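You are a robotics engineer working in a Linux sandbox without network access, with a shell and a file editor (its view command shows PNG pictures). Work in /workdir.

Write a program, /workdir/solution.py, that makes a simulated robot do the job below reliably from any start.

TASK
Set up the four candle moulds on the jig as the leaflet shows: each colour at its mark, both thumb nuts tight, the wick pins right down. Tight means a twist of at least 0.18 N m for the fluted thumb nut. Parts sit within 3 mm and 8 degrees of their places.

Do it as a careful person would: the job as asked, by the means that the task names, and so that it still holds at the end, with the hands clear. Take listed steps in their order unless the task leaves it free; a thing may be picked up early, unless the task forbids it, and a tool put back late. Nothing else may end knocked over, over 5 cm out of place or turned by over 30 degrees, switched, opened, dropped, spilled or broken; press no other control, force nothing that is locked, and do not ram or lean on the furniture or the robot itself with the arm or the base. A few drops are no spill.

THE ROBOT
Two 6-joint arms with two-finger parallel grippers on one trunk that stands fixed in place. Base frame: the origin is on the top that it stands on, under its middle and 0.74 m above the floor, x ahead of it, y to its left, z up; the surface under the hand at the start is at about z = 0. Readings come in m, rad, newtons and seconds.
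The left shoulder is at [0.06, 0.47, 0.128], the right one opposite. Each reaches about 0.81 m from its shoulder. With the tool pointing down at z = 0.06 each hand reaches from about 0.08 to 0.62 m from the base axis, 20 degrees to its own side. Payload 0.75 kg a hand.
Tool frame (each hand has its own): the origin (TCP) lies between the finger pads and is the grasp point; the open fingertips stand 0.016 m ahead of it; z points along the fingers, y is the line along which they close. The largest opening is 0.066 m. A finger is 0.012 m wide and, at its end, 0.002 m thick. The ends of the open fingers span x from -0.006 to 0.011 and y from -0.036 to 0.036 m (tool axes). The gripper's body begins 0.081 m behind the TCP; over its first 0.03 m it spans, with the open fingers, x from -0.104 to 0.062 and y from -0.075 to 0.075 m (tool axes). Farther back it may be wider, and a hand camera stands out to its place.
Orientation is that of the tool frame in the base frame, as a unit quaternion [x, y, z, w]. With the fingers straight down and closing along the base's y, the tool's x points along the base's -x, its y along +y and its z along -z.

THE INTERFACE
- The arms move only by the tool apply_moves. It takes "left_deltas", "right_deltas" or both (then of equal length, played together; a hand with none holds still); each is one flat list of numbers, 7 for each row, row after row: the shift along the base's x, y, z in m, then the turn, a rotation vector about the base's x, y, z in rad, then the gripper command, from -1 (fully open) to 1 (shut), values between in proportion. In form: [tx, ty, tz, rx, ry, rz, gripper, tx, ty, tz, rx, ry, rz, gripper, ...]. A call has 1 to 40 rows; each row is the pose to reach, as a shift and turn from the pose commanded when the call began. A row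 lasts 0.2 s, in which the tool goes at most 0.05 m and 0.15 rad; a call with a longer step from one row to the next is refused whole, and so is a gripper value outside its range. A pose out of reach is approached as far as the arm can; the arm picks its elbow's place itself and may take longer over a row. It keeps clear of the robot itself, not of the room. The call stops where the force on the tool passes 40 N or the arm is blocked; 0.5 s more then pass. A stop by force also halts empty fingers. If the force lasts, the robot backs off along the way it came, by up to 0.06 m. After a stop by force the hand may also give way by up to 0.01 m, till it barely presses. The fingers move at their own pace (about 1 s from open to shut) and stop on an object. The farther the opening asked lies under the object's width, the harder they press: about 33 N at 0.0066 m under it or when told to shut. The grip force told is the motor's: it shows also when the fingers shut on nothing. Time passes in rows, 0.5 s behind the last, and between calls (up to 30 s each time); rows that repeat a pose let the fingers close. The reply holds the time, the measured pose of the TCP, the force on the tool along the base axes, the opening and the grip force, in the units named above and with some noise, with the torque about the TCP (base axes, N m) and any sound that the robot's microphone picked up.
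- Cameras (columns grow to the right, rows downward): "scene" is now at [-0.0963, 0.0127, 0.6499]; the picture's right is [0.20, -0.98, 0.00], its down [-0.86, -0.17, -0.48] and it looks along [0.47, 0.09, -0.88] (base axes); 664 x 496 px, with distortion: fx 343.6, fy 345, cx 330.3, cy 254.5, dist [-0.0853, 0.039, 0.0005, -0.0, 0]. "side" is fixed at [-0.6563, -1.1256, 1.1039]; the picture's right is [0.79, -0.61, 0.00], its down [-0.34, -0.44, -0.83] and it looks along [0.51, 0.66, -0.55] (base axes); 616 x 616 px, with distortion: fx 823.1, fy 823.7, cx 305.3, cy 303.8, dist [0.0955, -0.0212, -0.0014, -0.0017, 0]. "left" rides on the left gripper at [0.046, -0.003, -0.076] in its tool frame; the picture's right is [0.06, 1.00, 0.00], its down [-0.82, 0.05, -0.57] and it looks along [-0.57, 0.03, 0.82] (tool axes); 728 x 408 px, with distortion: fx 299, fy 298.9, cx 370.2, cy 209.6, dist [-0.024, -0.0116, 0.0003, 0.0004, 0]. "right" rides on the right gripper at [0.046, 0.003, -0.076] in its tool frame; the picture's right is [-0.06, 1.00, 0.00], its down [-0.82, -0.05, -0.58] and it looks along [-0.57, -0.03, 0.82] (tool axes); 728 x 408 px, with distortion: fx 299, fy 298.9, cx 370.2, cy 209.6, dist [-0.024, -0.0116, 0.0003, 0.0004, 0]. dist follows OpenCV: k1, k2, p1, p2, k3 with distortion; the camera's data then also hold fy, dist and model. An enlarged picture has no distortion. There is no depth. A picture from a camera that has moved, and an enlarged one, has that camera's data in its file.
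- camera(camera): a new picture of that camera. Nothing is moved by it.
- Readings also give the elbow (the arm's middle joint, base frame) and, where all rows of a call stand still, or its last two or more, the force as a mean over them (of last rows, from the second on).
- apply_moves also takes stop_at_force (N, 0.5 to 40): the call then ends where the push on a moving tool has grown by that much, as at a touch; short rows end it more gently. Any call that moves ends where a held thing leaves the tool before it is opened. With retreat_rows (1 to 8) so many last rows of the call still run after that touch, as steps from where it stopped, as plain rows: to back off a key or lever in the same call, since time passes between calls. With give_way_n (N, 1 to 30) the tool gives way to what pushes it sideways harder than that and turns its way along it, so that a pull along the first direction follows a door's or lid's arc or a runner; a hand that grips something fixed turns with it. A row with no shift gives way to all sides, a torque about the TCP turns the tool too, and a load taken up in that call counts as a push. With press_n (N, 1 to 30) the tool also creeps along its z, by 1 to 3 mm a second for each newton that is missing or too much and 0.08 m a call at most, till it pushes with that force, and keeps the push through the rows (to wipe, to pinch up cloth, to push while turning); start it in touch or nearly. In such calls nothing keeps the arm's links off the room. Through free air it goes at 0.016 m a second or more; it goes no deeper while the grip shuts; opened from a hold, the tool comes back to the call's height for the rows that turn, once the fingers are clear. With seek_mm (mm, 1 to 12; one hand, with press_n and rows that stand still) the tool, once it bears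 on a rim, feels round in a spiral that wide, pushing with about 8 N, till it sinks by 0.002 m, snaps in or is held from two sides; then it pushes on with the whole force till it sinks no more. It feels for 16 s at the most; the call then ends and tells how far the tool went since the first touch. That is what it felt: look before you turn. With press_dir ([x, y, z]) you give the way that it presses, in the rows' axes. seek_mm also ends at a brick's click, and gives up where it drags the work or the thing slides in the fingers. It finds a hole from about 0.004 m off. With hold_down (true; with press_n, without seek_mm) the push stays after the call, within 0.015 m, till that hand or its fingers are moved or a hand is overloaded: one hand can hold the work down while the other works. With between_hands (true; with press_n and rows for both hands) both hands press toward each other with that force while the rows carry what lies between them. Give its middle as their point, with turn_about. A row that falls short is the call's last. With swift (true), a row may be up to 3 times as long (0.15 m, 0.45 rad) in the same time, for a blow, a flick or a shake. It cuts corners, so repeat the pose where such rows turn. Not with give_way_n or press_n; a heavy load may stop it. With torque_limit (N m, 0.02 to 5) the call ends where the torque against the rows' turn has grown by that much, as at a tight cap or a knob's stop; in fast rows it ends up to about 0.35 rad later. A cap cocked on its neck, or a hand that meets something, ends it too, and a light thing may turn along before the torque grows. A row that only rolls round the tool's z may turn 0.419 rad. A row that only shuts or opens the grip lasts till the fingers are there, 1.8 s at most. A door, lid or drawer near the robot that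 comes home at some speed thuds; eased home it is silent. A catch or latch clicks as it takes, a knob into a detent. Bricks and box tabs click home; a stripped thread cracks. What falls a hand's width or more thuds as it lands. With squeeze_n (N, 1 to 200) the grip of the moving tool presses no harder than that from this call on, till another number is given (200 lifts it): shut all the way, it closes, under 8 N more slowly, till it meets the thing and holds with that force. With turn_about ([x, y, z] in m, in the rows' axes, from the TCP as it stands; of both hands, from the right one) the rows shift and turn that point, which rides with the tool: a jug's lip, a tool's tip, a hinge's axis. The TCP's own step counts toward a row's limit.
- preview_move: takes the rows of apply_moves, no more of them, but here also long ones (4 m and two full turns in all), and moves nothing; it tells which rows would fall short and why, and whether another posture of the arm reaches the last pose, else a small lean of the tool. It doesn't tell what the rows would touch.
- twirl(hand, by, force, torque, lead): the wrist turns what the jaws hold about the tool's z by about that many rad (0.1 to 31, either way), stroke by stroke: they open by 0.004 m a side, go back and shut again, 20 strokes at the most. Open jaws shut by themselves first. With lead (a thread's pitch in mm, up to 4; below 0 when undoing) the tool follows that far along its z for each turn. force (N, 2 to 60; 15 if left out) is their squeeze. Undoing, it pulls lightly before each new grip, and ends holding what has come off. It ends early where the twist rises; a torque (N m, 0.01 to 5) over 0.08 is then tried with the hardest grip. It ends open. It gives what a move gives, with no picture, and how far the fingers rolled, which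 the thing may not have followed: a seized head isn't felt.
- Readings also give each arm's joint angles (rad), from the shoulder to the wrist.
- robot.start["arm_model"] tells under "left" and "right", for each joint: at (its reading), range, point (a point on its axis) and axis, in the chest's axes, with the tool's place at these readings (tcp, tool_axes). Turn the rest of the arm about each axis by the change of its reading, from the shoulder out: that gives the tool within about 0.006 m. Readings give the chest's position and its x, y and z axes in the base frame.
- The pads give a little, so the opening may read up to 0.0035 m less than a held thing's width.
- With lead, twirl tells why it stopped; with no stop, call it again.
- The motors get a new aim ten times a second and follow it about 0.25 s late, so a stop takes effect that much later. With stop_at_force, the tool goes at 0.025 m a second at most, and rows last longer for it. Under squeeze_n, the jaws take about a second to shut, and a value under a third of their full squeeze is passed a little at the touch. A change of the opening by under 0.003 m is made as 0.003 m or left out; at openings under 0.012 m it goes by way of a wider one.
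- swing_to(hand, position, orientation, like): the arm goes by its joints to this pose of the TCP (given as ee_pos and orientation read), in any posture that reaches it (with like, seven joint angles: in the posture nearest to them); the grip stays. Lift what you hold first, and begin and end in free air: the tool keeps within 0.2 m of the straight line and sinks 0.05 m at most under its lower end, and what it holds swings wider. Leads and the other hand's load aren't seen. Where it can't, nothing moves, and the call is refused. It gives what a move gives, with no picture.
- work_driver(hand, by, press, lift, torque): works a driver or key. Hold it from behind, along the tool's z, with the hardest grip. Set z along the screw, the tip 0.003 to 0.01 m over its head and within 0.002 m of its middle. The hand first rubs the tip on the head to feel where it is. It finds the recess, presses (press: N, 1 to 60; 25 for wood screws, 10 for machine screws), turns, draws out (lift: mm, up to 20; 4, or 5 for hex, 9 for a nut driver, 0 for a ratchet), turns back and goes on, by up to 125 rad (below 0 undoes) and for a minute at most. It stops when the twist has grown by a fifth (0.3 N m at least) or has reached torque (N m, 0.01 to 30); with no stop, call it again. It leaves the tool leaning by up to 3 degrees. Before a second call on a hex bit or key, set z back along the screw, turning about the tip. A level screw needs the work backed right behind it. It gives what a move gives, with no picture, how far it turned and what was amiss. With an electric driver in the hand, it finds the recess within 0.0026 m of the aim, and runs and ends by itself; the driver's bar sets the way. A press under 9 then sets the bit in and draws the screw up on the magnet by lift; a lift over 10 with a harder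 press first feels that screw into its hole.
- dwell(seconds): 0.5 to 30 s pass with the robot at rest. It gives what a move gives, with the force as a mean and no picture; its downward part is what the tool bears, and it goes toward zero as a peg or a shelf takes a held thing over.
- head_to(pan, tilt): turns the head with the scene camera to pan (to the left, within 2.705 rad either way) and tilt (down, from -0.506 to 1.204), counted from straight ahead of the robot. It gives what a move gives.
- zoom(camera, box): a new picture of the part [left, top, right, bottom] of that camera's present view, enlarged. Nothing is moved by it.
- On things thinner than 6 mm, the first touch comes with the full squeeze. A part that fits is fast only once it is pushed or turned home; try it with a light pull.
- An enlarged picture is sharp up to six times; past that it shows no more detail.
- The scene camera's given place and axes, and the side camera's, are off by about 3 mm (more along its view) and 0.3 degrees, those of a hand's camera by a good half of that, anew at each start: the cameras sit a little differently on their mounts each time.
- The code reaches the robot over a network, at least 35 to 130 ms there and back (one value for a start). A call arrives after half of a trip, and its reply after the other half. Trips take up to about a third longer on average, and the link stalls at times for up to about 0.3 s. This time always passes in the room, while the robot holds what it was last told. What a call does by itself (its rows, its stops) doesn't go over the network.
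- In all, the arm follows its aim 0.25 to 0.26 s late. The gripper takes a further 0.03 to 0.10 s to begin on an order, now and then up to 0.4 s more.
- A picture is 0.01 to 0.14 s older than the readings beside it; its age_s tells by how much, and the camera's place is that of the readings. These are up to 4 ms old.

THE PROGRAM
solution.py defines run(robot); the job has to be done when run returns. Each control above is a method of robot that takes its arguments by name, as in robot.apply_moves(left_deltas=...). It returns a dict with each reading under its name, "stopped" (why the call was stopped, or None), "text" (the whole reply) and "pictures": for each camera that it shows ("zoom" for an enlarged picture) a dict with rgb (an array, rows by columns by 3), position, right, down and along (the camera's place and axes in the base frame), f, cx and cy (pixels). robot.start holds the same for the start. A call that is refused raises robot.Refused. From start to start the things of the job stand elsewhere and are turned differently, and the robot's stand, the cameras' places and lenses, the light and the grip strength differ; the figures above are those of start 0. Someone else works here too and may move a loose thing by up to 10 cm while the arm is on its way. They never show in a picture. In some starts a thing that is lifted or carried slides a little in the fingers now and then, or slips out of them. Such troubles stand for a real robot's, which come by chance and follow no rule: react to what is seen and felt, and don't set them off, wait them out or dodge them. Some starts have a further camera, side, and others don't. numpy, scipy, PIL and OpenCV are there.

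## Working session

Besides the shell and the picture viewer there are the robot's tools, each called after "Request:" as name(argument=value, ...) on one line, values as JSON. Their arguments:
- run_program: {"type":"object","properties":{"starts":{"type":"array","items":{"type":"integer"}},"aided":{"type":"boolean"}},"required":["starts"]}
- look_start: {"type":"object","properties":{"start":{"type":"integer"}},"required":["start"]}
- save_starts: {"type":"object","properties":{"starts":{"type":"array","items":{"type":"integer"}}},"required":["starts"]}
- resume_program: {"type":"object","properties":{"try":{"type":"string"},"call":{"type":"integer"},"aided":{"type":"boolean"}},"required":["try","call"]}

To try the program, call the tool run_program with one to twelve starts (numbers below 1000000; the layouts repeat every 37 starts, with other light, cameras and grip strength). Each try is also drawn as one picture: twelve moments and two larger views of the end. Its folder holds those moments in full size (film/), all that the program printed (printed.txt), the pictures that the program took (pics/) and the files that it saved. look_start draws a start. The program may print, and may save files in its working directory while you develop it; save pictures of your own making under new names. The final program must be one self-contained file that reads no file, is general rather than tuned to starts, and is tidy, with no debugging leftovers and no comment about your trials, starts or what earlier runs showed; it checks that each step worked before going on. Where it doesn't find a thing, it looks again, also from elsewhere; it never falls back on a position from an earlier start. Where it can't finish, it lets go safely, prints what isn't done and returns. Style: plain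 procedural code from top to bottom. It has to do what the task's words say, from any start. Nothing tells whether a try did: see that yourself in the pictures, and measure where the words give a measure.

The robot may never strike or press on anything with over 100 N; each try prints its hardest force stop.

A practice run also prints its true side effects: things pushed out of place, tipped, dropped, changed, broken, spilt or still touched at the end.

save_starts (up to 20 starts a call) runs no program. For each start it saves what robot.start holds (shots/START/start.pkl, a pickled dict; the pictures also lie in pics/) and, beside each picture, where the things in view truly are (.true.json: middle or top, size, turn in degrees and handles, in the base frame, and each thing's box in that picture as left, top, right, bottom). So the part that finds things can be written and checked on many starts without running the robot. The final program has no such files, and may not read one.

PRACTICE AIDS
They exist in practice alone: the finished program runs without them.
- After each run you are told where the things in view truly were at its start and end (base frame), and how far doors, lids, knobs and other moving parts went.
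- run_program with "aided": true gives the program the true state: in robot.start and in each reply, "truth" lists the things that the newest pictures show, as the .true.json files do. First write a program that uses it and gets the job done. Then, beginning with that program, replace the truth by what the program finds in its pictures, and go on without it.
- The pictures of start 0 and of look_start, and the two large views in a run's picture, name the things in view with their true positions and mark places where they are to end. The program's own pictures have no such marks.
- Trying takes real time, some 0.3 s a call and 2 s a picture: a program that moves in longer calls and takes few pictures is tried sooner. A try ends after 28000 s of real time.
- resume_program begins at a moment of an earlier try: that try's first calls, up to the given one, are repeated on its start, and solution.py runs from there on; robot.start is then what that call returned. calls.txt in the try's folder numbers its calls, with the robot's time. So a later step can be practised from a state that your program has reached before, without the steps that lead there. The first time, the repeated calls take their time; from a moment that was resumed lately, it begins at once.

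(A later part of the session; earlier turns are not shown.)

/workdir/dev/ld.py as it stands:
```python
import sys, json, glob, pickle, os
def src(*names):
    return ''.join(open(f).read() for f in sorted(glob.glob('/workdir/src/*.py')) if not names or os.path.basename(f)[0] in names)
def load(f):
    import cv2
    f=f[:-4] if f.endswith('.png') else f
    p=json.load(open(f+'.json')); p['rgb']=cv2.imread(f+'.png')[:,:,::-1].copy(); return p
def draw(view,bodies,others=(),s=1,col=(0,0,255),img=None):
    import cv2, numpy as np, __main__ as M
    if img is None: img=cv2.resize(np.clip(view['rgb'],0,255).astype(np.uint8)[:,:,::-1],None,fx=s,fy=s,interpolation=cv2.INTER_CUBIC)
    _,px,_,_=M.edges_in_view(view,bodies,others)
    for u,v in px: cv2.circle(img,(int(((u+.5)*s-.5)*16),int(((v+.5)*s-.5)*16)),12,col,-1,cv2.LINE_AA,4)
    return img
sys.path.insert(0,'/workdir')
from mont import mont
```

```bash
cd /workdir; cat src/i_plan.py src/j_steps.py
```

```text
# ---------------------------------------------------------------- choosing hand, grip and way

PINCH_Z = {"seal": 5.5, "tube": 56, "cap": 10, "bar": 5.5, "nut": 10.5, "pin": 100}
TIPS_Z = {"seal": 2.4, "tube": 42, "cap": 4.5, "bar": 1.2, "nut": 3, "pin": 92.5}
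MOUTH_Z = {"seal": SPIGOT_TOP, "tube": SPIGOT_TOP, "cap": 94, "bar": STUD_TOP, "nut": STUD_TOP, "pin": 111}
TILTS = np.array([0, 8, -8, 16, -16, 24, -24, 32, -32]) * DEG
CANTS = np.array([0, 10, -10, 16, -16]) * DEG
OVER_ALL = 0.145
HOPELESS = 1000.0


def width_of(part):
    """What lies between the pads; a seal would squash, so it is taken by its wall."""
    wall = {"tube": 3.3, "cap": 4.9}.get(part["kind"])
    return MM * (2 * (BORE[part["colour"]] + wall) if wall else {"seal": 8, "bar": 20, "nut": 28.8, "pin": 17.6}[part["kind"]])


def offset_of(part):
    """How far from a part's axis the fingers meet."""
    return (BORE[part["colour"]] + 4) * MM if part["kind"] == "seal" else 0.0


def gripping(part, pose, heading, tilt, cant, side):
    """The tool pose that has the part between the pads, with the lowest corner of the fingertips at its proper height."""
    kind, R = part["kind"], attitude(heading, tilt, cant)
    depth = (PINCH_Z[kind] - TIPS_Z[kind] - 7 * abs(np.sin(tilt))) * MM - (width_of(part) / 2 + 4 * MM) * abs(np.sin(cant))
    pinch = [1.5 * MM, side * offset_of(part), TIP - min(depth / np.cos(tilt), TIP)]
    return make_pose(carry(pose, [0, 0, PINCH_Z[kind] * MM]) - R @ pinch, R)


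def headings_of(part, pose):
    """The headings at which the fingers close on two flats."""
    first = yaw_of(pose) + (0 if part["kind"] == "bar" else 90 * DEG) if period_of(part) else 0
    return first + np.arange(0, 2 * np.pi - 0.01, period_of(part) or 15 * DEG)


def obstacles(but=None):
    """Points on everything that the hand must not touch."""
    ring = np.c_[np.cos(np.arange(0, 6.28, 0.1)), np.sin(np.arange(0, 6.28, 0.1)), np.zeros(63)]
    columns = [(np.zeros(3), 0.045, 0.04), (np.zeros(3), 0.025, 0.4)]
    columns += [(SHOULDER[hand] * [1, 1, 0], radius, top) for hand in HANDS for radius, top in ((0.105, 0.025), (0.075, 0.17))]
    points = [foot + ring * radius + [0, 0, z] for foot, radius, top in columns for z in np.arange(top, 0, -0.02)]
    bodies = [body for body in fixed_bodies() + loose_bodies(but) if but is None or body[1] is not but["pose"]]
    return np.vstack(points + [cell["big things"]] + [outline(model, pose, np.array([0, 0, 1.0]))[0] for model, pose in bodies])


def clearance(tool, opening, points):
    """How far the hand stays from the points, and all but its fingertips from the table."""
    model, local = hand_model(round(opening / MM)), carry(inverse(tool), points)
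    local = local[(np.abs(local - [-0.025, 0, -0.1]) < [0.11, 0.1, 0.14]).all(1)]
    gaps = [(local @ planes[:, :3].T - planes[:, 3]).max(1).min() for planes, _ in model["solids"] if len(local)]
    return min(gaps + [carry(tool, model["corners"])[:, 2].min(), 0.02])


def strain(hand, tool, rise):
    """A cost that grows as a pose, or the one above it, comes near the arm's limits."""
    low, high = joints_for(hand, tool), joints_for(hand, shifted(tool, [0, 0, rise]))
    if min(margin_of(low), margin_of(high)) < 0:
        return HOPELESS
    stretch = 6 * ramp(high[2], 1.2, LOWEST[2]) ** 2
    return stretch + 3 * ramp(abs(low[5]), 2.7, HIGHEST[5]) + 0.1 * abs(low[5]) + abs(low[3])


def cost_of(hand, tool, width, rise, points):
    """What speaks against having the tool there with a thing of that width, and the opening to come and go with."""
    cost = strain(hand, tool, rise)
    if cost >= HOPELESS:
        return cost, FULL_OPEN
    poses, options = (tool, shifted(tool, [0, 0, 0.025]), shifted(tool, -0.03 * tool[:3, 2])), []
    for spare, price in ((12 * MM, 0), (7 * MM, 1.5)):
        room = min(clearance(pose, min(width + spare, FULL_OPEN), points) for pose in poses)
        options.append((cost + price + 8 * ramp(room, 10 * MM, 0) ** 2 + 3 * max(0, -room / MM), min(width + spare, FULL_OPEN)))
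        if room > 6 * MM:
            break
    return min(options)


def best_grip(hand, part, pose, lean, points):
    """The best of the grips with this tilt, cant and side on a part that stands at a pose: its cost, its angles and the opening."""
    distance = length(points[:, :2] - pose[:2, 3])
    points = points[(distance < 0.22) & ((distance > 0.032) | (points[:, 2] > (SPIGOT_TOP + 1) * MM))]
    options = [(*cost_of(hand, gripping(part, pose, heading, *lean), width_of(part), rise_at(part, pose), points), heading)
               for heading in headings_of(part, pose)]
    cost, opening, heading = min(options)
    return {"cost": cost, "opening": opening, "angles": (heading, *lean)}


def rise_at(part, pose):
    """How far a part has to go straight up to be clear of where it stands."""
    if pose[2, 3] > 10 * MM:
        return MOUTH_Z[part["kind"]] * MM - pose[2, 3] + 12 * MM
    return RACK_TOP * MM + 5 * MM if part["kind"] == "pin" else 0.025


def leans_for(part, final):
    """The tilts, cants and sides that a part may be held with, on its way to its place or only to a stopover."""
    kind = part["kind"]
    tilts = [0.0] if kind == "nut" and final else TILTS[TILTS < 20 * DEG] if kind == "pin" else TILTS
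    cants = CANTS if kind == "bar" and not final else [0.0]
    return [(tilt, cant, side) for cant in cants for tilt in tilts for side in ((1, -1) if kind == "seal" else (0,))]


def best_leg(part, start, end, points, final):
    """The best way for one hand to take a part from one pose to another."""
    best = {"cost": HOPELESS}
    for lean in leans_for(part, final):
        price = (lean[0] / (14 * DEG)) ** 2 + (lean[1] / (7 * DEG)) ** 2
        for hand in HANDS:
            if price < best["cost"]:
                take = best_grip(hand, part, start, lean, points)
                if price + take["cost"] < best["cost"]:
                    put = best_grip(hand, part, end, lean, points)
                    if price + take["cost"] + put["cost"] < best["cost"]:
                        best = {"cost": price + take["cost"] + put["cost"], "hand": hand, "take": take, "put": put}
    return best


def free_spots(part, points, middle=None):
    """Bare places on the table, those first that both hands reach best, or that are nearest to a middle."""
    grid = np.stack(np.meshgrid(np.arange(0.04, 0.56, 0.015), np.arange(-0.6, 0.6, 0.015), [0.0]), -1).reshape(-1, 3)
    room = cKDTree(points[points[:, 2] < 0.14][:, :2]).query(grid[:, :2])[0] - length(part["model"]["points"][:, :2]).max()
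    far = np.max([length((grid - SHOULDER[hand])[:, :2]) for hand in HANDS], 0) if middle is None else length((grid - middle)[:, :2])
    on_jig = (np.abs(carry(inverse(cell["jig"]), grid)[:, :2]) < [0.05, 0.175]).all(1)
    order, spots = np.argsort(far + 1.5 * np.maximum(0.045 - room, 0)), []
    for index in order[(room[order] > 0.014) & ~on_jig[order]]:
        if len(spots) < 4 and all(length(grid[index] - other) > 0.04 for other in spots):
            spots.append(grid[index])
    return spots


def stopovers(part, place, points):
    """Places where a part can change hands or grips: the table, or for a pin another mould."""
    if part["kind"] == "pin":
        return [other for other in places if other["kind"] == "pin" and other["part"] is None and other is not place]
    yaws = np.linspace(0, period_of(part), 3 if period_of(part) > 1 else 1, False)
    return [{"pose": make_pose(point, rot_z(yaw))} for point in free_spots(part, points) for yaw in yaws]


def plan_move(part, place):
    """The next move toward a place: straight there, or to a stopover if that is far better."""
    points = obstacles(but=part)
    best = dict(best_leg(part, part["pose"], place["pose"], points, True), to=place)
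    detour = 5 + 10 * part["stopovers"]
    if best["cost"] > detour + 2:
        for stopover in stopovers(part, place, points):
            onward = best_leg(part, stopover["pose"], place["pose"], points, True)["cost"] + detour
            if onward < best["cost"]:
                leg = best_leg(part, part["pose"], stopover["pose"], points, False)
                if leg["cost"] + onward < best["cost"]:
                    best = dict(leg, cost=leg["cost"] + onward, to=stopover)
    return dict(best, part=part)


def next_move(kind):
    """The best move toward one of the empty places for a kind of part.

    The pins go first to the moulds farthest from their rack, so that the nearer ones can serve as stopovers.
    """
    empty = [place for place in places if place["kind"] == kind and place["part"] is None]
    spare = [part for part in loose_parts() if part["kind"] == kind and part["pose"] is not None]
    if kind == "pin":
        order = sorted((place for place in places if place["kind"] == kind),
                       key=lambda place: -length(place["pose"][:2, 3] - cell.get("rack", np.eye(4))[:2, 3]))
        first = [place["part"] for place in order].index(None)
        empty, spare = [order[first]], [place["part"] for place in order[first:] if place["part"]] + spare
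    best = {"cost": HOPELESS}
    for place in empty:
        for part in spare:
            if part["colour"] == place["colour"] and best["cost"] > 4:
                best = min(best, plan_move(part, place), key=lambda move: move["cost"])
    return best


# ---------------------------------------------------------------- taking a part

SQUEEZE = {"seal": 25, "tube": 20, "cap": 20, "bar": 30, "nut": 20, "pin": 20}
HELD_DOUBT = np.r_[2.5 * MM, 0.8 * MM, 2.5 * MM, 2.5 * DEG, 4 * DEG, 2.5 * DEG]


def learn_arm(hand):
    """Shows the jig to the hand's camera from several sides, to learn how far the arm's readings are off."""
    side, views, fingers, fits = 1 if hand == "left" else -1, [], False, 0
    x, y = cell["jig"][:2, 3]
    arms[hand]["opening"] = FULL_OPEN
    for heading, out in ((-90, 0.1), (-20, 0.1), (-180, 0.13), (-135, 0.06), (-60, 0.16), (90, 0.0)):
        if fits < 3:
            travel(hand, make_pose([x, side * np.clip(side * y + out, 0.03, 0.4), 0.19], attitude(side * heading * DEG)), 0.19)
            views.append(snap(hand))
            fingers = fingers or find_fingers(hand, views)
            fits += take_bearings(hand, views[-1], fixed_bodies(), loose_bodies()) > 0.55
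    arms[hand]["knows jig"] = fits > 1
    if fits < 2:
        raise Trouble(f"the {hand} hand's camera does not find the jig")


def take_turn(hand):
    """Gets the other hand out of the way and this one ready."""
    park(HANDS[hand == "left"])
    if not arms[hand]["knows jig"]:
        learn_arm(hand)


def like(part, pose, model_pose):
    """Of the poses in which a part looks the same as in this one, that which is nearest to the model pose."""
    turn = yaw_of(inverse(pose) @ model_pose)
    period = period_of(part)
    return pose @ make_pose([0, 0, 0], rot_z(turn - wrap(turn, period) if period else turn))


def measure(hand, view, part, guess, doubt):
    """Fits a standing part in the hand camera's picture, beginning from a guess; tells how well it fitted.

    What the part's doubt cannot account for is taken as the arm's error.
    """
    tool, middle = tool_pose(hand), middle_of(*body_of(part))
    M = about(tool[:3, 3] - middle)
    prior = arm_doubt(hand) + M @ np.diag(np.square(doubt)) @ M.T
    view["pose"] = tool @ arms[hand]["eye"]
    others = [body for body in fixed_bodies() + loose_bodies() if body[1] is not part["pose"]]
    guess = like(part, guess, part["pose"])
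    motion, share, cov = fit_edges([view], [(part["model"], guess)], prior, near(others, middle, 0.1) + [hand_body(hand)],
                                   tool[:3, 3], (8, 6, 4, 3, 2, 2), part["pose"] @ inverse(guess))
    if share > 0.5:
        learn_pose(hand, motion @ guess @ inverse(part["pose"]), prior, cov)
        view["pose"] = tool_pose(hand) @ arms[hand]["eye"]
        part["pose"] = tool_pose(hand) @ inverse(tool) @ motion @ guess
    return share


def look_at(hand, part, radius):
    """Measures anew a part that is about to be taken."""
    view, middle = snap(hand), middle_of(*body_of(part))
    others = [body for body in fixed_bodies() + loose_bodies() if body[1] is not part["pose"]]
    stances = [make_pose([0, 0, 0], rot_z(yaw)) @ part["pose"] for yaw in np.array([0, 9, -9] if period_of(part) else [0]) * DEG]
    found = [(1, part["pose"])]
    if radius:
        found = spot_part(view, part, stances, middle, radius, near(others, middle, 0.1) + [hand_body(hand)],
                          loose=(4 * MM, 1.5 * DEG), count=4)
        found = [fit for fit in found if fit[0] > 0.3 and length(middle_of(part["model"], fit[1]) - middle) < radius]
    lean = 2 * DEG if part["kind"] == "pin" else 0.2 * DEG
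    if not found or measure(hand, view, part, found[0][1], [3 * MM, 3 * MM, 0.3 * MM, lean, lean, 4 * DEG]) <= 0.5:
        part["pose"] = None
        raise Trouble(f"the {part['name']} is not where it was")


def grip_now(part, angles):
    """The grip on a part as it stands now that is nearest to the one planned."""
    headings = headings_of(part, part["pose"]) if period_of(part) else np.array([angles[0]])
    return gripping(part, part["pose"], headings[np.abs(wrap(headings - angles[0])).argmin()], *angles[1:])


def come_down(hand, goal, side, height, hop=10 * MM):
    """Glides down to a pose, and again from a little above until the tool is near enough sideways and in height."""
    for attempt in range(4):
        if attempt:
            glide(hand, shifted(goal, [0, 0, hop]))
        glide(hand, goal, 6 * MM)
        off = gap(goal, tool_pose(hand))
        if length(off[:2]) < side and abs(off[2]) < height:
            break


def take(hand, part, grip):
    """Looks at a part from above and from close by, closes the fingers on it, and lifts it clear."""
    arm, kind, points = arms[hand], part["kind"], obstacles(but=part)
    goal = grip_now(part, grip["angles"])
    for back in np.arange(0.04, 0.15, 0.02) + (HEIGHT[kind] - TIPS_Z[kind]) * MM:
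        hover = shifted(goal, -back * goal[:3, 2])
        if clearance(hover, grip["opening"], points) > 15 * MM or margin_of(joints_for(hand, hover)) < 0.05:
            break
    arm["opening"] = grip["opening"]
    travel(hand, hover, OVER_ALL + TIP + 0.01)
    look_at(hand, part, 25 * MM)
    goal = grip_now(part, grip["angles"])
    glide(hand, shifted(goal, -(HEIGHT[kind] - TIPS_Z[kind] + 6) * MM * goal[:3, 2]), 0.012)
    look_at(hand, part, 0)
    come_down(hand, grip_now(part, grip["angles"]), 1.8 * MM, 1.2 * MM)
    set_fingers(hand, 0, squeeze_n=SQUEEZE[kind])
    if not -5 * MM < arm["width"] - width_of(part) < 2.5 * MM:
        raise Trouble(f"the fingers have not closed on the {part['name']}")
    tool, stood = tool_pose(hand), part["pose"]
    arm["holds"], arm["grip"] = part, centred(part, inverse(tool) @ stood)
    if part["seat"]:
        part["seat"]["part"] = part["seat"] = None
    part["pose"] = None
    lift = rise_at(part, stood) * stood[:3, 2]
    drive(hand, along_line(hand, tool, shifted(tool, lift), arm["q"][5])[1:], free=False)
    check_held(hand, snap(hand))


def centred(part, grip):
    """A part's pose in the tool frame once the pads have pushed it into their middle and laid themselves on it."""
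    up = grip[:3, 2] * [1, 0, 1] / length(grip[[0, 2], 2])
    across = np.array([0, 1.0, 0])
    square = make_pose([0, 0, 0], np.c_[across, np.cross(up, across), up])
    if part["kind"] == "bar":
        square = square @ make_pose([0, 0, 0], rot_z(90 * DEG))
    pinch = [0, 0, PINCH_Z[part["kind"]] * MM]
    x, y, z = carry(grip, pinch)
    return shifted(square, [x, np.sign(y) * offset_of(part), z] - carry(square, pinch))


def check_held(hand, view):
    """Measures how the part sits in the fingers."""
    arm, part = arms[hand], arms[hand]["holds"]
    if arm["width"] < width_of(part) - 6 * MM:
        arm["holds"] = None
        raise Trouble(f"the {part['name']} has slipped out of the fingers")
    view, fingers = dict(view, pose=arm["eye"]), [hand_body(hand, np.eye(4))]
    pinch, best = carry(arm["grip"], [0, 0, PINCH_Z[part["kind"]] * MM]) * [1, 0, 1], (0, None)
    for x, z, pitch in ((0, 0, 0), (0, 4, 0), (0, -4, 0), (0, 0, 8), (0, 0, -8), (4, 0, 0), (-4, 0, 0), (0, 8, 0), (0, 0, 16), (0, 0, -16)):
        guess = nudged(arm["grip"], np.array([x * MM, 0, z * MM, 0, pitch * DEG, 0]), pinch)
        motion, share, _ = fit_edges([view], [(part["model"], guess)], HELD_DOUBT, fingers, pinch, (12, 8, 6, 4, 3, 2, 2))
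        best = max(best, (share, motion @ guess), key=lambda fit: fit[0])
        if share > 0.7:
            break
    if best[0] > 0.45:
        arm["grip"] = best[1]
    return best[0]


def held_pose(hand):
    return tool_pose(hand) @ arms[hand]["grip"]


# ---------------------------------------------------------------- putting a part down

DODGES = np.array([(0, 0), (0, 0), (1, 0), (-1, 0), (0, 1), (0, -1), (0.8, 0.8), (-0.8, -0.8), (0.8, -0.8), (-0.8, 0.8)]) * 0.8 * MM


def tool_for(hand, pose, heading):
    """The tool pose, about at this heading, that brings the held part to a pose or to one that looks the same."""
    part, grip = arms[hand]["holds"], arms[hand]["grip"]
    yaw = heading + 90 * DEG - np.arctan2(grip[1, 1], grip[1, 0])
    return like(part, pose, make_pose([0, 0, 0], rot_z(yaw))) @ inverse(grip)


def look_ahead(hand):
    """One picture for both the held part and the jig."""
    view = snap(hand)
    check_held(hand, view)
    held = arms[hand]["holds"]["model"], held_pose(hand)
    return take_bearings(hand, view, fixed_bodies(), near(loose_bodies(), held[1][:3, 3], 0.15) + [held])


def carry_height(hand):
    """How high the tool has to be for the held part to pass over everything."""
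    tool, part = tool_pose(hand), arms[hand]["holds"]
    return OVER_ALL + 5 * MM + max(TIP, tool[2, 3] - carry(held_pose(hand), part["model"]["points"])[:, 2].min())


def let_go(hand, opening):
    """Takes the push off, opens the fingers and lifts them clear of the part."""
    arm, part = arms[hand], arms[hand]["holds"]
    part["pose"], arm["holds"] = held_pose(hand), None
    set_fingers(hand, opening)
    tool = tool_pose(hand)
    glide(hand, shifted(tool, [0, 0, (HEIGHT[part["kind"]] - TIPS_Z[part["kind"]] + 12) * MM]), 8 * MM, free=False)


def stand_on_table(hand, pose, grip):
    """Stands the held part on a bare place of the table."""
    part, heading = arms[hand]["holds"], grip["angles"][0]
    travel(hand, shifted(tool_for(hand, pose, heading), [0, 0, 0.02]), carry_height(hand))
    check_held(hand, snap(hand))
    glide(hand, shifted(tool_for(hand, pose, heading), [0, 0, -3 * MM]), 4 * MM, free=False)
    let_go(hand, grip["opening"])
    part["pose"] = make_pose(part["pose"][:3, 3] * [1, 1, 0], rot_z(yaw_of(part["pose"])))
    part["stopovers"] += 1


def over_mouth(hand, place, heading, height, dodge=(0, 0)):
    """The tool pose that has the foot of the held part at a height over the mouth of its place."""
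    return tool_for(hand, shifted(place["pose"], [*dodge, (MOUTH_Z[place["kind"]] - SEAT_Z[place["kind"]]) * MM + height]), heading)


def sunk(hand):
    """How far the foot of the held part is under the mouth of its place."""
    return MOUTH_Z[arms[hand]["holds"]["kind"]] * MM - held_pose(hand)[2, 3]


def enter(hand, place, heading, dodge):
    """Aims from close above, and brings the held part down into the mouth of its place; tells whether it went in."""
    kind = place["kind"]
    glide(hand, over_mouth(hand, place, heading, 9 * MM, dodge), 6 * MM)
    look_ahead(hand)
    glide(hand, over_mouth(hand, place, heading, -MM * (3 if kind == "seal" else 9), dodge), 3 * MM, free=False)
    if kind == "seal":
        return sunk(hand) > 0.8 * MM and length((held_pose(hand) - place["pose"])[:2, 3]) < 1.8 * MM
    return sunk(hand) > 3.5 * MM or kind == "nut"


def push_home(hand, place, heading):
    """Pushes the held part down to its seat; tells whether it has got there."""
    glide(hand, shifted(tool_for(hand, place["pose"], heading), [0, 0, -6 * MM]), 5 * MM, free=False)
    look_ahead(hand)
    return held_pose(hand)[2, 3] - place["pose"][2, 3] < 2.5 * MM


def insert(hand, place, heading):
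    """Brings the held part over its place and down into it; where it lands on the rim, it is lifted and aimed again."""
    travel(hand, over_mouth(hand, place, heading, 18 * MM), carry_height(hand))
    look_ahead(hand)
    for dodge in DODGES:
        if enter(hand, place, heading, dodge) and (place["kind"] in ("seal", "nut") or push_home(hand, place, heading)):
            return
        glide(hand, over_mouth(hand, place, heading, 18 * MM), 6 * MM, free=False)
    raise Trouble(f"the {place['name']} does not go in")


def sits(hand, part, place):
    """Looks whether a part that was let go sits in its place."""
    view, part["pose"] = snap(hand), like(part, place["pose"], part["pose"])
    seat = part["pose"]
    take_bearings(hand, view, fixed_bodies(), near(loose_bodies(), seat[:3, 3], 0.15))
    share = measure(hand, view, part, seat, [1 * MM, 1 * MM, 2 * MM, 2 * DEG, 2 * DEG, 2 * DEG])
    off, part["pose"] = gap(part["pose"], seat), seat
    return share > 0.55 and length(off[:2]) < 2.5 * MM and abs(off[2]) < 3 * MM and length(off[3:]) < 6 * DEG


def press_seal(hand, place, tool):
    """A seal tips as it is let go and may stick on its spigot: the shut fingertips push its high side down."""
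    outward = (tool[:3, 3] + TIP * tool[:3, 2] - place["pose"][:3, 3]) * [1, 1, 0]
    low = shifted(tool, 1.5 * MM * outward / length(outward) + [0, 0, (HEIGHT["seal"] - TIPS_Z["seal"] + 1) * MM])
    set_fingers(hand, 0)
    glide(hand, shifted(low, [0, 0, 20 * MM]), 6 * MM)
    glide(hand, low, 3 * MM, free=False)
    glide(hand, shifted(low, [0, 0, 30 * MM]), 8 * MM, free=False)


def put(hand, place, grip):
    part, heading = arms[hand]["holds"], grip["angles"][0]
    insert(hand, place, heading)
    home = tool_for(hand, place["pose"], heading)
    if part["kind"] == "nut":
        screw_down(hand, place)
    else:
        let_go(hand, grip["opening"])
    for _ in range(3):
        if sits(hand, part, place):
            part["seat"], place["part"] = place, part
            return
        if part["kind"] == "seal":
            press_seal(hand, place, home)
    raise Trouble(f"the {place['name']} does not sit in its place")


def carry_out(move):
    hand, part = move["hand"], move["part"]
    take_turn(hand)
    take(hand, part, move["take"])
    if "kind" in move["to"]:
        put(hand, move["to"], move["put"])
    else:
        stand_on_table(hand, move["to"]["pose"], move["put"])
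```

```bash
cd /workdir/dev; cat build.py rec.py dbg.py e7.py v1.py; ls ../runs
```

```text
import sys
from ld import src
open('/workdir/solution.py','w').write((src(*sys.argv[1]) if sys.argv[1]!='all' else src())+''.join('\n'+open('/workdir/dev/'+f).read() for f in sys.argv[2:]))
import py_compile; py_compile.compile('/workdir/solution.py',cfile='/tmp/x.pyc',doraise=True)
import pickle, time, traceback
np.set_printoptions(precision=2, suppress=True, linewidth=200)
LOG=[]; U=np.r_[[1000]*3,[57.3]*3]
class Rec:
    def __init__(s,r): s.r=r; s.start=r.start; s.Refused=r.Refused; s.n=0; s.t=0
    def __getattr__(s,name):
        def f(**k):
            s.n+=1; r=getattr(s.r,name)(**k); s.t=r.get('t',s.t)
            d={a:b for a,b in r.items() if a!='pictures'}; d.update(call=name,args=k,n=s.n); LOG.append(d); s.last=r
            return r
        return f
def finish(): pickle.dump(LOG,open('log.pkl','wb'))
import base64, zlib
OUT=open('out.txt','w')
def say(*a):
    OUT.write('%3d %5.0f '%(cell['robot'].n,cell['robot'].t)+' '.join(str(x).replace('\n','') if not isinstance(x,float) else '%.2f'%x for x in a)+'\n'); OUT.flush()
FITS=[]
def watch(name,show):
    fn=globals()[name]
    def g(*a,**k):
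        ctx={h:(tool_pose(h),arms[h].get('grip')) for h in HANDS}
        try: r=fn(*a,**k)
        except Exception as e:
            say(name,'raised',repr(e)[:200]); raise
        try: say(name,*show(r,ctx,*a,**k))
        except Exception as e: say(name,'show failed',repr(e))
        return r
    globals()[name]=g
def keep(tag,hand,view,bodies,others):
    FITS.append(dict(tag=tag,n=cell['robot'].n,hand=hand,pose=view['pose'].copy(),bodies=[(name_of(m),p) for m,p in bodies],others=[(name_of(m),p) for m,p in others],width=arms[hand]['width']))
def name_of(m):
    if m is JIG: return ('jig',None)
    if m is RACK: return ('rack',None)
    for p in parts:
        if p['model'] is m: return (p['kind'],p['colour'])
    return ('hand',None)
def s_glide(r,ctx,hand,goal,*a,**k):
    L=cell['robot'].last
    return hand,'moved',gap(tool_pose(hand),ctx[hand][0])[:3]*1000,'off',gap(tool_pose(hand),goal)*U,'F',L[hand+'_contact_force'],'w',arms[hand]['width']*1000
def s_bear(r,ctx,hand,view,bodies,others):
    keep('bear',hand,view,bodies,others+[hand_body(hand)]); return hand,float(r),gap(tool_pose(hand),ctx[hand][0])*U
def s_meas(r,ctx,hand,view,part,guess,doubt):
    keep('meas',hand,view,[body_of(part)],[hand_body(hand)]); return hand,part['name'],float(r),'arm',gap(tool_pose(hand),ctx[hand][0])*U,'part',part['pose'][:3,3]*1000,float(yaw_of(part['pose'])/DEG),float(lean_of(part['pose'])/DEG)
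def s_held(r,ctx,hand,view):
    a=arms[hand]; keep('held',hand,dict(view,pose=a['eye']),[(a['holds']['model'],a['grip'])],[hand_body(hand,np.eye(4))])
    return hand,float(r),'change',gap(a['grip'],ctx[hand][1])*U,'foot',a['grip'][:3,3]*1000,'axis',a['grip'][:3,2]*57.3
def s_ahead(r,ctx,hand):
    T=held_pose(hand); P=min(places,key=lambda p:length(p['pose'][:2,3]-T[:2,3])+(p['kind']!=arms[hand]['holds']['kind']))
    return P['name'],'held off',gap(T,like(arms[hand]['holds'],P['pose'],T))*U
watch('glide',s_glide); watch('take_bearings',s_bear); watch('measure',s_meas); watch('check_held',s_held); watch('look_ahead',s_ahead)
watch('travel',lambda r,ctx,hand,goal,h:(hand,goal[:3,3]*1000,'off',gap(tool_pose(hand),goal)*U,'q',arms[hand]['q']))
watch('set_fingers',lambda r,ctx,hand,o,**k:(hand,float(o*1000),'w',arms[hand]['width']*1000,'N',arms[hand]['squeeze'],'moved',gap(tool_pose(hand),ctx[hand][0])*U))
watch('find_fingers',lambda r,ctx,hand,v:(hand,r)); watch('regain_command',lambda r,ctx,hand:(hand,arms[hand]['in step'],gap(tool_pose(hand),ctx[hand][0])*U))
watch('relax',lambda r,ctx,hand:(hand,'moved',gap(tool_pose(hand),ctx[hand][0])*U))
def save_state():
    c={k:v for k,v in cell.items() if k not in('robot','plain')}
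    c['plain']=dict(cell['plain'],rgb=np.zeros(cell['plain']['rgb'].shape,np.uint8),cache={})
    open('state_%d.bin'%cell['robot'].n,'wb').write(zlib.compress(pickle.dumps((c,arms,parts,places)),6))
def load_state(b):
    c,a,p,q=pickle.loads(zlib.decompress(base64.b64decode(b))); cell.update(c); arms.update(a); parts[:]=p; places[:]=q
_carry_out=carry_out
def carry_out(move):
    save_state()
    say('=====',move['part']['name'],'->',move['to'].get('name','table'),move['hand'],float(move['cost']),'take',np.array(move['take']['angles'])/[DEG,DEG,DEG,1],move['take']['opening']*1000,'put',np.array(move['put']['angles'])/[DEG,DEG,DEG,1],move['put']['opening']*1000,'at',move['part']['pose'][:3,3]*1000)
    _carry_out(move)
def finish():
    pickle.dump(LOG,open('log.pkl','wb')); pickle.dump(FITS,open('fits.pkl','wb'))
    if 'plain' in cell: save_state()
def run(robot):
    robot=cell['robot']=Rec(robot); set_up_arms(robot.start)
    try: body(robot)
    except Exception as e: OUT.write(traceback.format_exc()); OUT.flush(); print(repr(e)[:150])
    finish()
def screw_down(hand,place):
    arm=arms[hand]; robot=cell['robot']; look_ahead(hand); save_state()
    for k in range(8):
        r=take_readings(robot.twirl(hand=hand,by=6.3 if k<2 else 25,force=15,torque=0.26,lead=1.25)); lose_command(hand)
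        say('twirl',r['stopped'],[l for l in r['text'].split('\n') if not l.startswith(('left','right','chest','head','t:'))],'z',float(held_pose(hand)[2,3]*1000),'w',arm['width'])
        snap(hand)
        if r['stopped'] or held_pose(hand)[2,3]<0.1115: break
    arm['opening']=0.045; let_go(hand,0.045)
def body(robot):
    robot.head_to(pan=0.05,tilt=1.0)
    assert survey()
    say('jig',cell['jig'][:3,3]*1000,'missing',[p['name'] for p in parts if p['pose'] is None])
    troubles=0
    for kind in SEAT_Z:
        while any(p['kind']==kind and p['part'] is None for p in places):
            move=next_move(kind); assert move['cost']<HOPELESS
            try: carry_out(move)
            except Trouble as t:
                troubles+=1; print(robot.n,str(t)[:90]); say('TROUBLE',t); assert troubles<4
                h=move['hand']; a=arms[h]
                if a['holds'] and a['width']>width_of(a['holds'])-0.005: raise
                a['holds']=None; set_fingers(h,move['take']['opening']); survey()
    for h in HANDS: park(h)
    print('done',robot.n,robot.t)
from ld import *
exec(src('a','b','c','d','e','f','g','h','i'))
import re
def model_of(n,w):
    return JIG if n[0]=='jig' else RACK if n[0]=='rack' else hand_model(round(w*1000)) if n[0]=='hand' else part_model(*n)
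@functools.cache
def files(run):
    N=[d['n'] for d in pickle.load(open(f'../runs/{run}/log.pkl','rb')) if d['call'] in('camera','zoom')]
    F=sorted(glob.glob(f'../runs/{run}/pics/*.png'),key=lambda f:int(os.path.basename(f).split('_')[0]))[-len(N):]
    return dict(zip(N,F))
def file_of(run,n): return files(run)[n]
def pic(run,n,box=None,s=1,tags=None):
    F=[f for f in pickle.load(open(f'../runs/{run}/fits.pkl','rb')) if f['n']==n and (not tags or f['tag'] in tags)]
    p=load(file_of(run,n)); img=None
    for f in F:
        v=make_view(p,f['pose']); B=[(model_of(m,f['width']),T) for m,T in f['bodies']]; O=[(model_of(m,f['width']),T) for m,T in f['others']]
        img=draw(v,B,O,s,{'bear':(0,0,255),'held':(0,255,0),'meas':(255,0,0)}[f['tag']],img)
    if img is None: img=cv2.resize(p['rgb'][:,:,::-1],None,fx=s,fy=s,interpolation=cv2.INTER_CUBIC)
    if box: img=img[int(box[1]*s):int(box[3]*s),int(box[0]*s):int(box[2]*s)].copy()
    cv2.putText(img,f'{run[4:]} {n}',(3,14),0,0.5,(0,0,255),1,cv2.LINE_AA); return img
if __name__=='__main__':
    ims=[]; run=None; full=os.environ.get('FULL')
    for a in sys.argv[1:]:
        if '_' in a: run=a
        else: ims.append(pic(run,int(a),None if full else (180,0,560,280),1 if full else 1.25))
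    mont(ims,'../pics/a.png',2 if full else 3)
002_start0
003_start0
004_start0
004_start12
004_start18
005_start0
005_start2
005_start6
005_start7
006_start1
006_start10
006_start13
006_start15
006_start17
006_start2
006_start3
006_start4
006_start5
006_start7
006_start8
006_start9
007_start1
007_start7
008_start1
008_start7
009_start1
009_start10
009_start3
010_start1
011_start1
011_start10
011_start3
012_start1
012_start10
012_start3
```

```bash
cd /workdir/dev; python3 build.py all rec.py dbg.py e7.py; wc -l ../solution.py; cat ld.py
```

```text
1671 ../solution.py
import sys, json, glob, pickle, os
def src(*names):
    return ''.join(open(f).read() for f in sorted(glob.glob('/workdir/src/*.py')) if not names or os.path.basename(f)[0] in names)
def load(f):
    import cv2
    f=f[:-4] if f.endswith('.png') else f
    p=json.load(open(f+'.json')); p['rgb']=cv2.imread(f+'.png')[:,:,::-1].copy(); return p
def draw(view,bodies,others=(),s=1,col=(0,0,255),img=None):
    import cv2, numpy as np, __main__ as M
    if img is None: img=cv2.resize(np.clip(view['rgb'],0,255).astype(np.uint8)[:,:,::-1],None,fx=s,fy=s,interpolation=cv2.INTER_CUBIC)
    _,px,_,_=M.edges_in_view(view,bodies,others)
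    for u,v in px: cv2.circle(img,(int(((u+.5)*s-.5)*16),int(((v+.5)*s-.5)*16)),12,col,-1,cv2.LINE_AA,4)
    return img
sys.path.insert(0,'/workdir')
from mont import mont
```

Request:
run_program(starts=[1,2,3,10])

```text
start 1: the program ran to its end; ended at 316 s after 192 calls; force stops 0; side effects: none; picture: runs/013_start1/film.png
truly, at the start (base frame, m): round mould seal middle [0.517, -0.282, 0.004], turned -128.0 degrees; round mould tube middle [0.389, 0.366, 0.035], turned -16.0 degrees; round centring cap middle [0.498, -0.017, 0.012], turned -85.0 degrees; wick pin middle [0.426, -0.251, 0.058], turned -90.0 degrees; square mould seal middle [0.395, -0.494, 0.004], turned -173.0 degrees; square mould tube middle [0.123, 0.147, 0.035], turned -132.0 degrees; square centring cap middle [0.514, 0.26, 0.012], turned -93.0 degrees; wick pin middle [0.426, -0.291, 0.058], turned -90.0 degrees; hexagonal mould seal middle [0.41, 0.461, 0.004], turned 109.0 degrees; hexagonal mould tube middle [0.118, -0.043, 0.035], turned 11.0 degrees; hexagonal centring cap middle [0.196, -0.21, 0.012], turned -100.0 degrees; wick pin middle [0.426, -0.331, 0.058], turned -90.0 degrees; octagonal mould seal middle [0.427, 0.278, 0.004], turned 119.0 degrees; octagonal mould tube middle [0.409, 0.141, 0.035], turned -54.0 degrees; octagonal centring cap middle [0.493, -0.126, 0.012], turned -4.0 degrees; wick pin middle [0.426, -0.371, 0.058], turned -90.0 degrees
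truly, at the end (base frame, m): round mould seal middle [0.29, 0.128, 0.02], turned -82.0 degrees; round mould tube middle [0.389, 0.366, 0.035], turned -16.0 degrees; round centring cap middle [0.498, -0.017, 0.012], turned -85.0 degrees; wick pin middle [0.426, -0.251, 0.058], turned -90.0 degrees; square mould seal middle [0.289, 0.038, 0.02], turned -90.0 degrees; square mould tube middle [0.123, 0.147, 0.035], turned -132.0 degrees; square centring cap middle [0.514, 0.26, 0.012], turned -93.0 degrees; wick pin middle [0.426, -0.291, 0.058], turned -90.0 degrees; hexagonal mould seal middle [0.29, -0.039, 0.02], turned 30.0 degrees; hexagonal mould tube middle [0.118, -0.043, 0.035], turned 11.0 degrees; hexagonal centring cap middle [0.196, -0.21, 0.012], turned -100.0 degrees; wick pin middle [0.426, -0.331, 0.058], turned -90.0 degrees; octagonal mould seal middle [0.283, -0.129, 0.032], turned 51.0 degrees; octagonal mould tube middle [0.409, 0.141, 0.035], turned -54.0 degrees; octagonal centring cap middle [0.493, -0.126, 0.012], turned -4.0 degrees; wick pin middle [0.426, -0.371, 0.058], turned -90.0 degrees
140 the purple seal does not sit in its place
AssertionError()

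start 2: the program ran to its end; ended at 202 s after 152 calls; force stops 0; side effects: none; picture: runs/013_start2/film.png
truly, at the start (base frame, m): round mould seal middle [0.361, -0.532, 0.004], turned -24.0 degrees; round mould tube middle [0.609, 0.191, 0.035], turned -161.0 degrees; round centring cap middle [0.407, 0.041, 0.012], turned -162.0 degrees; wick pin middle [0.426, -0.351, 0.058], turned -90.0 degrees; square mould seal middle [0.028, -0.26, 0.004], turned -39.0 degrees; square mould tube middle [0.453, 0.335, 0.035], turned -19.0 degrees; square centring cap middle [0.172, 0.065, 0.012], turned -135.0 degrees; wick pin middle [0.426, -0.391, 0.058], turned -90.0 degrees; hexagonal mould seal middle [0.309, 0.171, 0.004], turned 32.0 degrees; hexagonal mould tube middle [0.492, 0.173, 0.035], turned -125.0 degrees; hexagonal centring cap middle [0.133, -0.177, 0.012], turned 40.0 degrees; wick pin middle [0.426, -0.431, 0.058], turned -90.0 degrees; octagonal mould seal middle [0.135, -0.07, 0.004], turned -79.0 degrees; octagonal mould tube middle [0.406, 0.15, 0.035], turned -75.0 degrees; octagonal centring cap middle [0.521, -0.304, 0.012], turned -8.0 degrees; wick pin middle [0.426, -0.471, 0.058], turned -90.0 degrees
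truly, at the end (base frame, m): round mould seal middle [0.289, 0.028, 0.03], turned -46.0 degrees; round mould tube middle [0.609, 0.191, 0.035], turned -161.0 degrees; round centring cap middle [0.407, 0.041, 0.012], turned -162.0 degrees; wick pin middle [0.426, -0.351, 0.058], turned -90.0 degrees; square mould seal middle [0.292, -0.062, 0.03], turned -90.0 degrees; square mould tube middle [0.453, 0.335, 0.035], turned -19.0 degrees; square centring cap middle [0.172, 0.065, 0.012], turned -135.0 degrees; wick pin middle [0.426, -0.391, 0.058], turned -90.0 degrees; hexagonal mould seal middle [0.292, -0.137, 0.032], turned 31.0 degrees; hexagonal mould tube middle [0.492, 0.173, 0.035], turned -125.0 degrees; hexagonal centring cap middle [0.133, -0.177, 0.012], turned 40.0 degrees; wick pin middle [0.426, -0.431, 0.058], turned -90.0 degrees; octagonal mould seal middle [0.291, -0.229, 0.03], turned -92.0 degrees; octagonal mould tube middle [0.406, 0.15, 0.035], turned -75.0 degrees; octagonal centring cap middle [0.521, -0.304, 0.012], turned -8.0 degrees; wick pin middle [0.426, -0.471, 0.058], turned -90.0 degrees
137 the yellow seal does not sit in its place
AssertionError()

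start 3: the program ran to its end; ended at 352 s after 243 calls; force stops 0; side effects: none; picture: runs/013_start3/film.png
truly, at the start (base frame, m): round mould seal middle [0.036, -0.121, 0.004], turned 133.0 degrees; round mould tube middle [0.169, 0.166, 0.035], turned -93.0 degrees; round centring cap middle [0.457, 0.027, 0.012], turned 57.0 degrees; wick pin middle [0.376, -0.301, 0.058], turned -90.0 degrees; square mould seal middle [0.284, -0.299, 0.004], turned -4.0 degrees; square mould tube middle [0.24, 0.213, 0.035], turned 95.0 degrees; square centring cap middle [0.396, 0.162, 0.012], turned -136.0 degrees; wick pin middle [0.376, -0.341, 0.058], turned -90.0 degrees; hexagonal mould seal middle [0.565, 0.335, 0.004], turned 26.0 degrees; hexagonal mould tube middle [0.2, 0.294, 0.035], turned -173.0 degrees; hexagonal centring cap middle [0.426, -0.488, 0.012], turned -97.0 degrees; wick pin middle [0.376, -0.381, 0.058], turned -90.0 degrees; octagonal mould seal middle [0.401, 0.249, 0.004], turned -139.0 degrees; octagonal mould tube middle [0.29, 0.389, 0.035], turned 147.0 degrees; octagonal centring cap middle [0.449, -0.138, 0.012], turned -138.0 degrees; wick pin middle [0.376, -0.421, 0.058], turned -90.0 degrees
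truly, at the end (base frame, m): round mould seal middle [0.241, 0.078, 0.02], turned 157.0 degrees; round mould tube middle [0.24, 0.078, 0.059], turned -94.0 degrees; round centring cap middle [0.457, 0.027, 0.012], turned 57.0 degrees; wick pin middle [0.376, -0.301, 0.058], turned -90.0 degrees; square mould seal middle [0.24, -0.013, 0.02], turned 180.0 degrees; square mould tube middle [0.24, -0.013, 0.059], turned 90.0 degrees; square centring cap middle [0.396, 0.162, 0.012], turned -136.0 degrees; wick pin middle [0.376, -0.341, 0.058], turned -90.0 degrees; hexagonal mould seal middle [0.24, -0.088, 0.02], turned -30.0 degrees; hexagonal mould tube middle [0.24, -0.088, 0.059], turned 150.0 degrees; hexagonal centring cap middle [0.426, -0.488, 0.012], turned -97.0 degrees; wick pin middle [0.376, -0.381, 0.058], turned -90.0 degrees; octagonal mould seal middle [0.24, -0.179, 0.02], turned -180.0 degrees; octagonal mould tube middle [0.242, -0.153, 0.125], turned 88.0 degrees; octagonal centring cap middle [0.449, -0.138, 0.012], turned -138.0 degrees; wick pin middle [0.376, -0.421, 0.058], turned -90.0 degrees
229 the purple tube has slipped out of the fingers
AssertionError()

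start 10: the program ran to its end; ended at 812 s after 437 calls; force stops 0; side effects: none; picture: runs/013_start10/film.png
truly, at the start (base frame, m): round mould seal middle [0.11, -0.061, 0.004], turned 161.0 degrees; round mould tube middle [0.513, 0.143, 0.035], turned 95.0 degrees; round centring cap middle [0.153, 0.598, 0.012], turned 4.0 degrees; wick pin middle [0.426, -0.051, 0.058], turned -90.0 degrees; square mould seal middle [0.528, -0.243, 0.004], turned -164.0 degrees; square mould tube middle [0.529, 0.508, 0.035], turned -147.0 degrees; square centring cap middle [0.491, 0.375, 0.012], turned -168.0 degrees; wick pin middle [0.426, -0.091, 0.058], turned -90.0 degrees; hexagonal mould seal middle [0.306, 0.673, 0.004], turned 117.0 degrees; hexagonal mould tube middle [0.382, 0.525, 0.035], turned 41.0 degrees; hexagonal centring cap middle [0.238, -0.087, 0.012], turned 179.0 degrees; wick pin middle [0.426, -0.131, 0.058], turned -90.0 degrees; octagonal mould seal middle [0.325, 0.42, 0.004], turned -164.0 degrees; octagonal mould tube middle [0.405, 0.344, 0.035], turned 37.0 degrees; octagonal centring cap middle [0.151, 0.083, 0.012], turned 18.0 degrees; wick pin middle [0.426, -0.171, 0.058], turned -90.0 degrees
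truly, at the end (base frame, m): round mould seal middle [0.289, 0.328, 0.02], turned 132.0 degrees; round mould tube middle [0.29, 0.328, 0.059], turned -161.0 degrees; round centring cap middle [0.291, 0.328, 0.099], turned -95.0 degrees; wick pin middle [0.426, -0.051, 0.058], turned -90.0 degrees; square mould seal middle [0.29, 0.237, 0.02], turned 90.0 degrees; square mould tube middle [0.29, 0.238, 0.059], turned 90.0 degrees; square centring cap middle [0.29, 0.237, 0.099], turned 0.0 degrees; wick pin middle [0.426, -0.091, 0.058], turned -90.0 degrees; hexagonal mould seal middle [0.29, 0.162, 0.02], turned 31.0 degrees; hexagonal mould tube middle [0.29, 0.162, 0.059], turned -29.0 degrees; hexagonal centring cap middle [0.29, 0.162, 0.099], turned -149.0 degrees; wick pin middle [0.426, -0.131, 0.058], turned -90.0 degrees; octagonal mould seal middle [0.291, 0.072, 0.02], turned 0.0 degrees; octagonal mould tube middle [0.29, 0.072, 0.059], turned -45.0 degrees; octagonal centring cap middle [0.289, 0.071, 0.099], turned 45.0 degrees; wick pin middle [0.426, -0.171, 0.058], turned -90.0 degrees
314 the bar is not where it was
331 the bar is not where it was
419 the left nut does not sit in its place
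437 the nut is not where it was
AssertionError()
```

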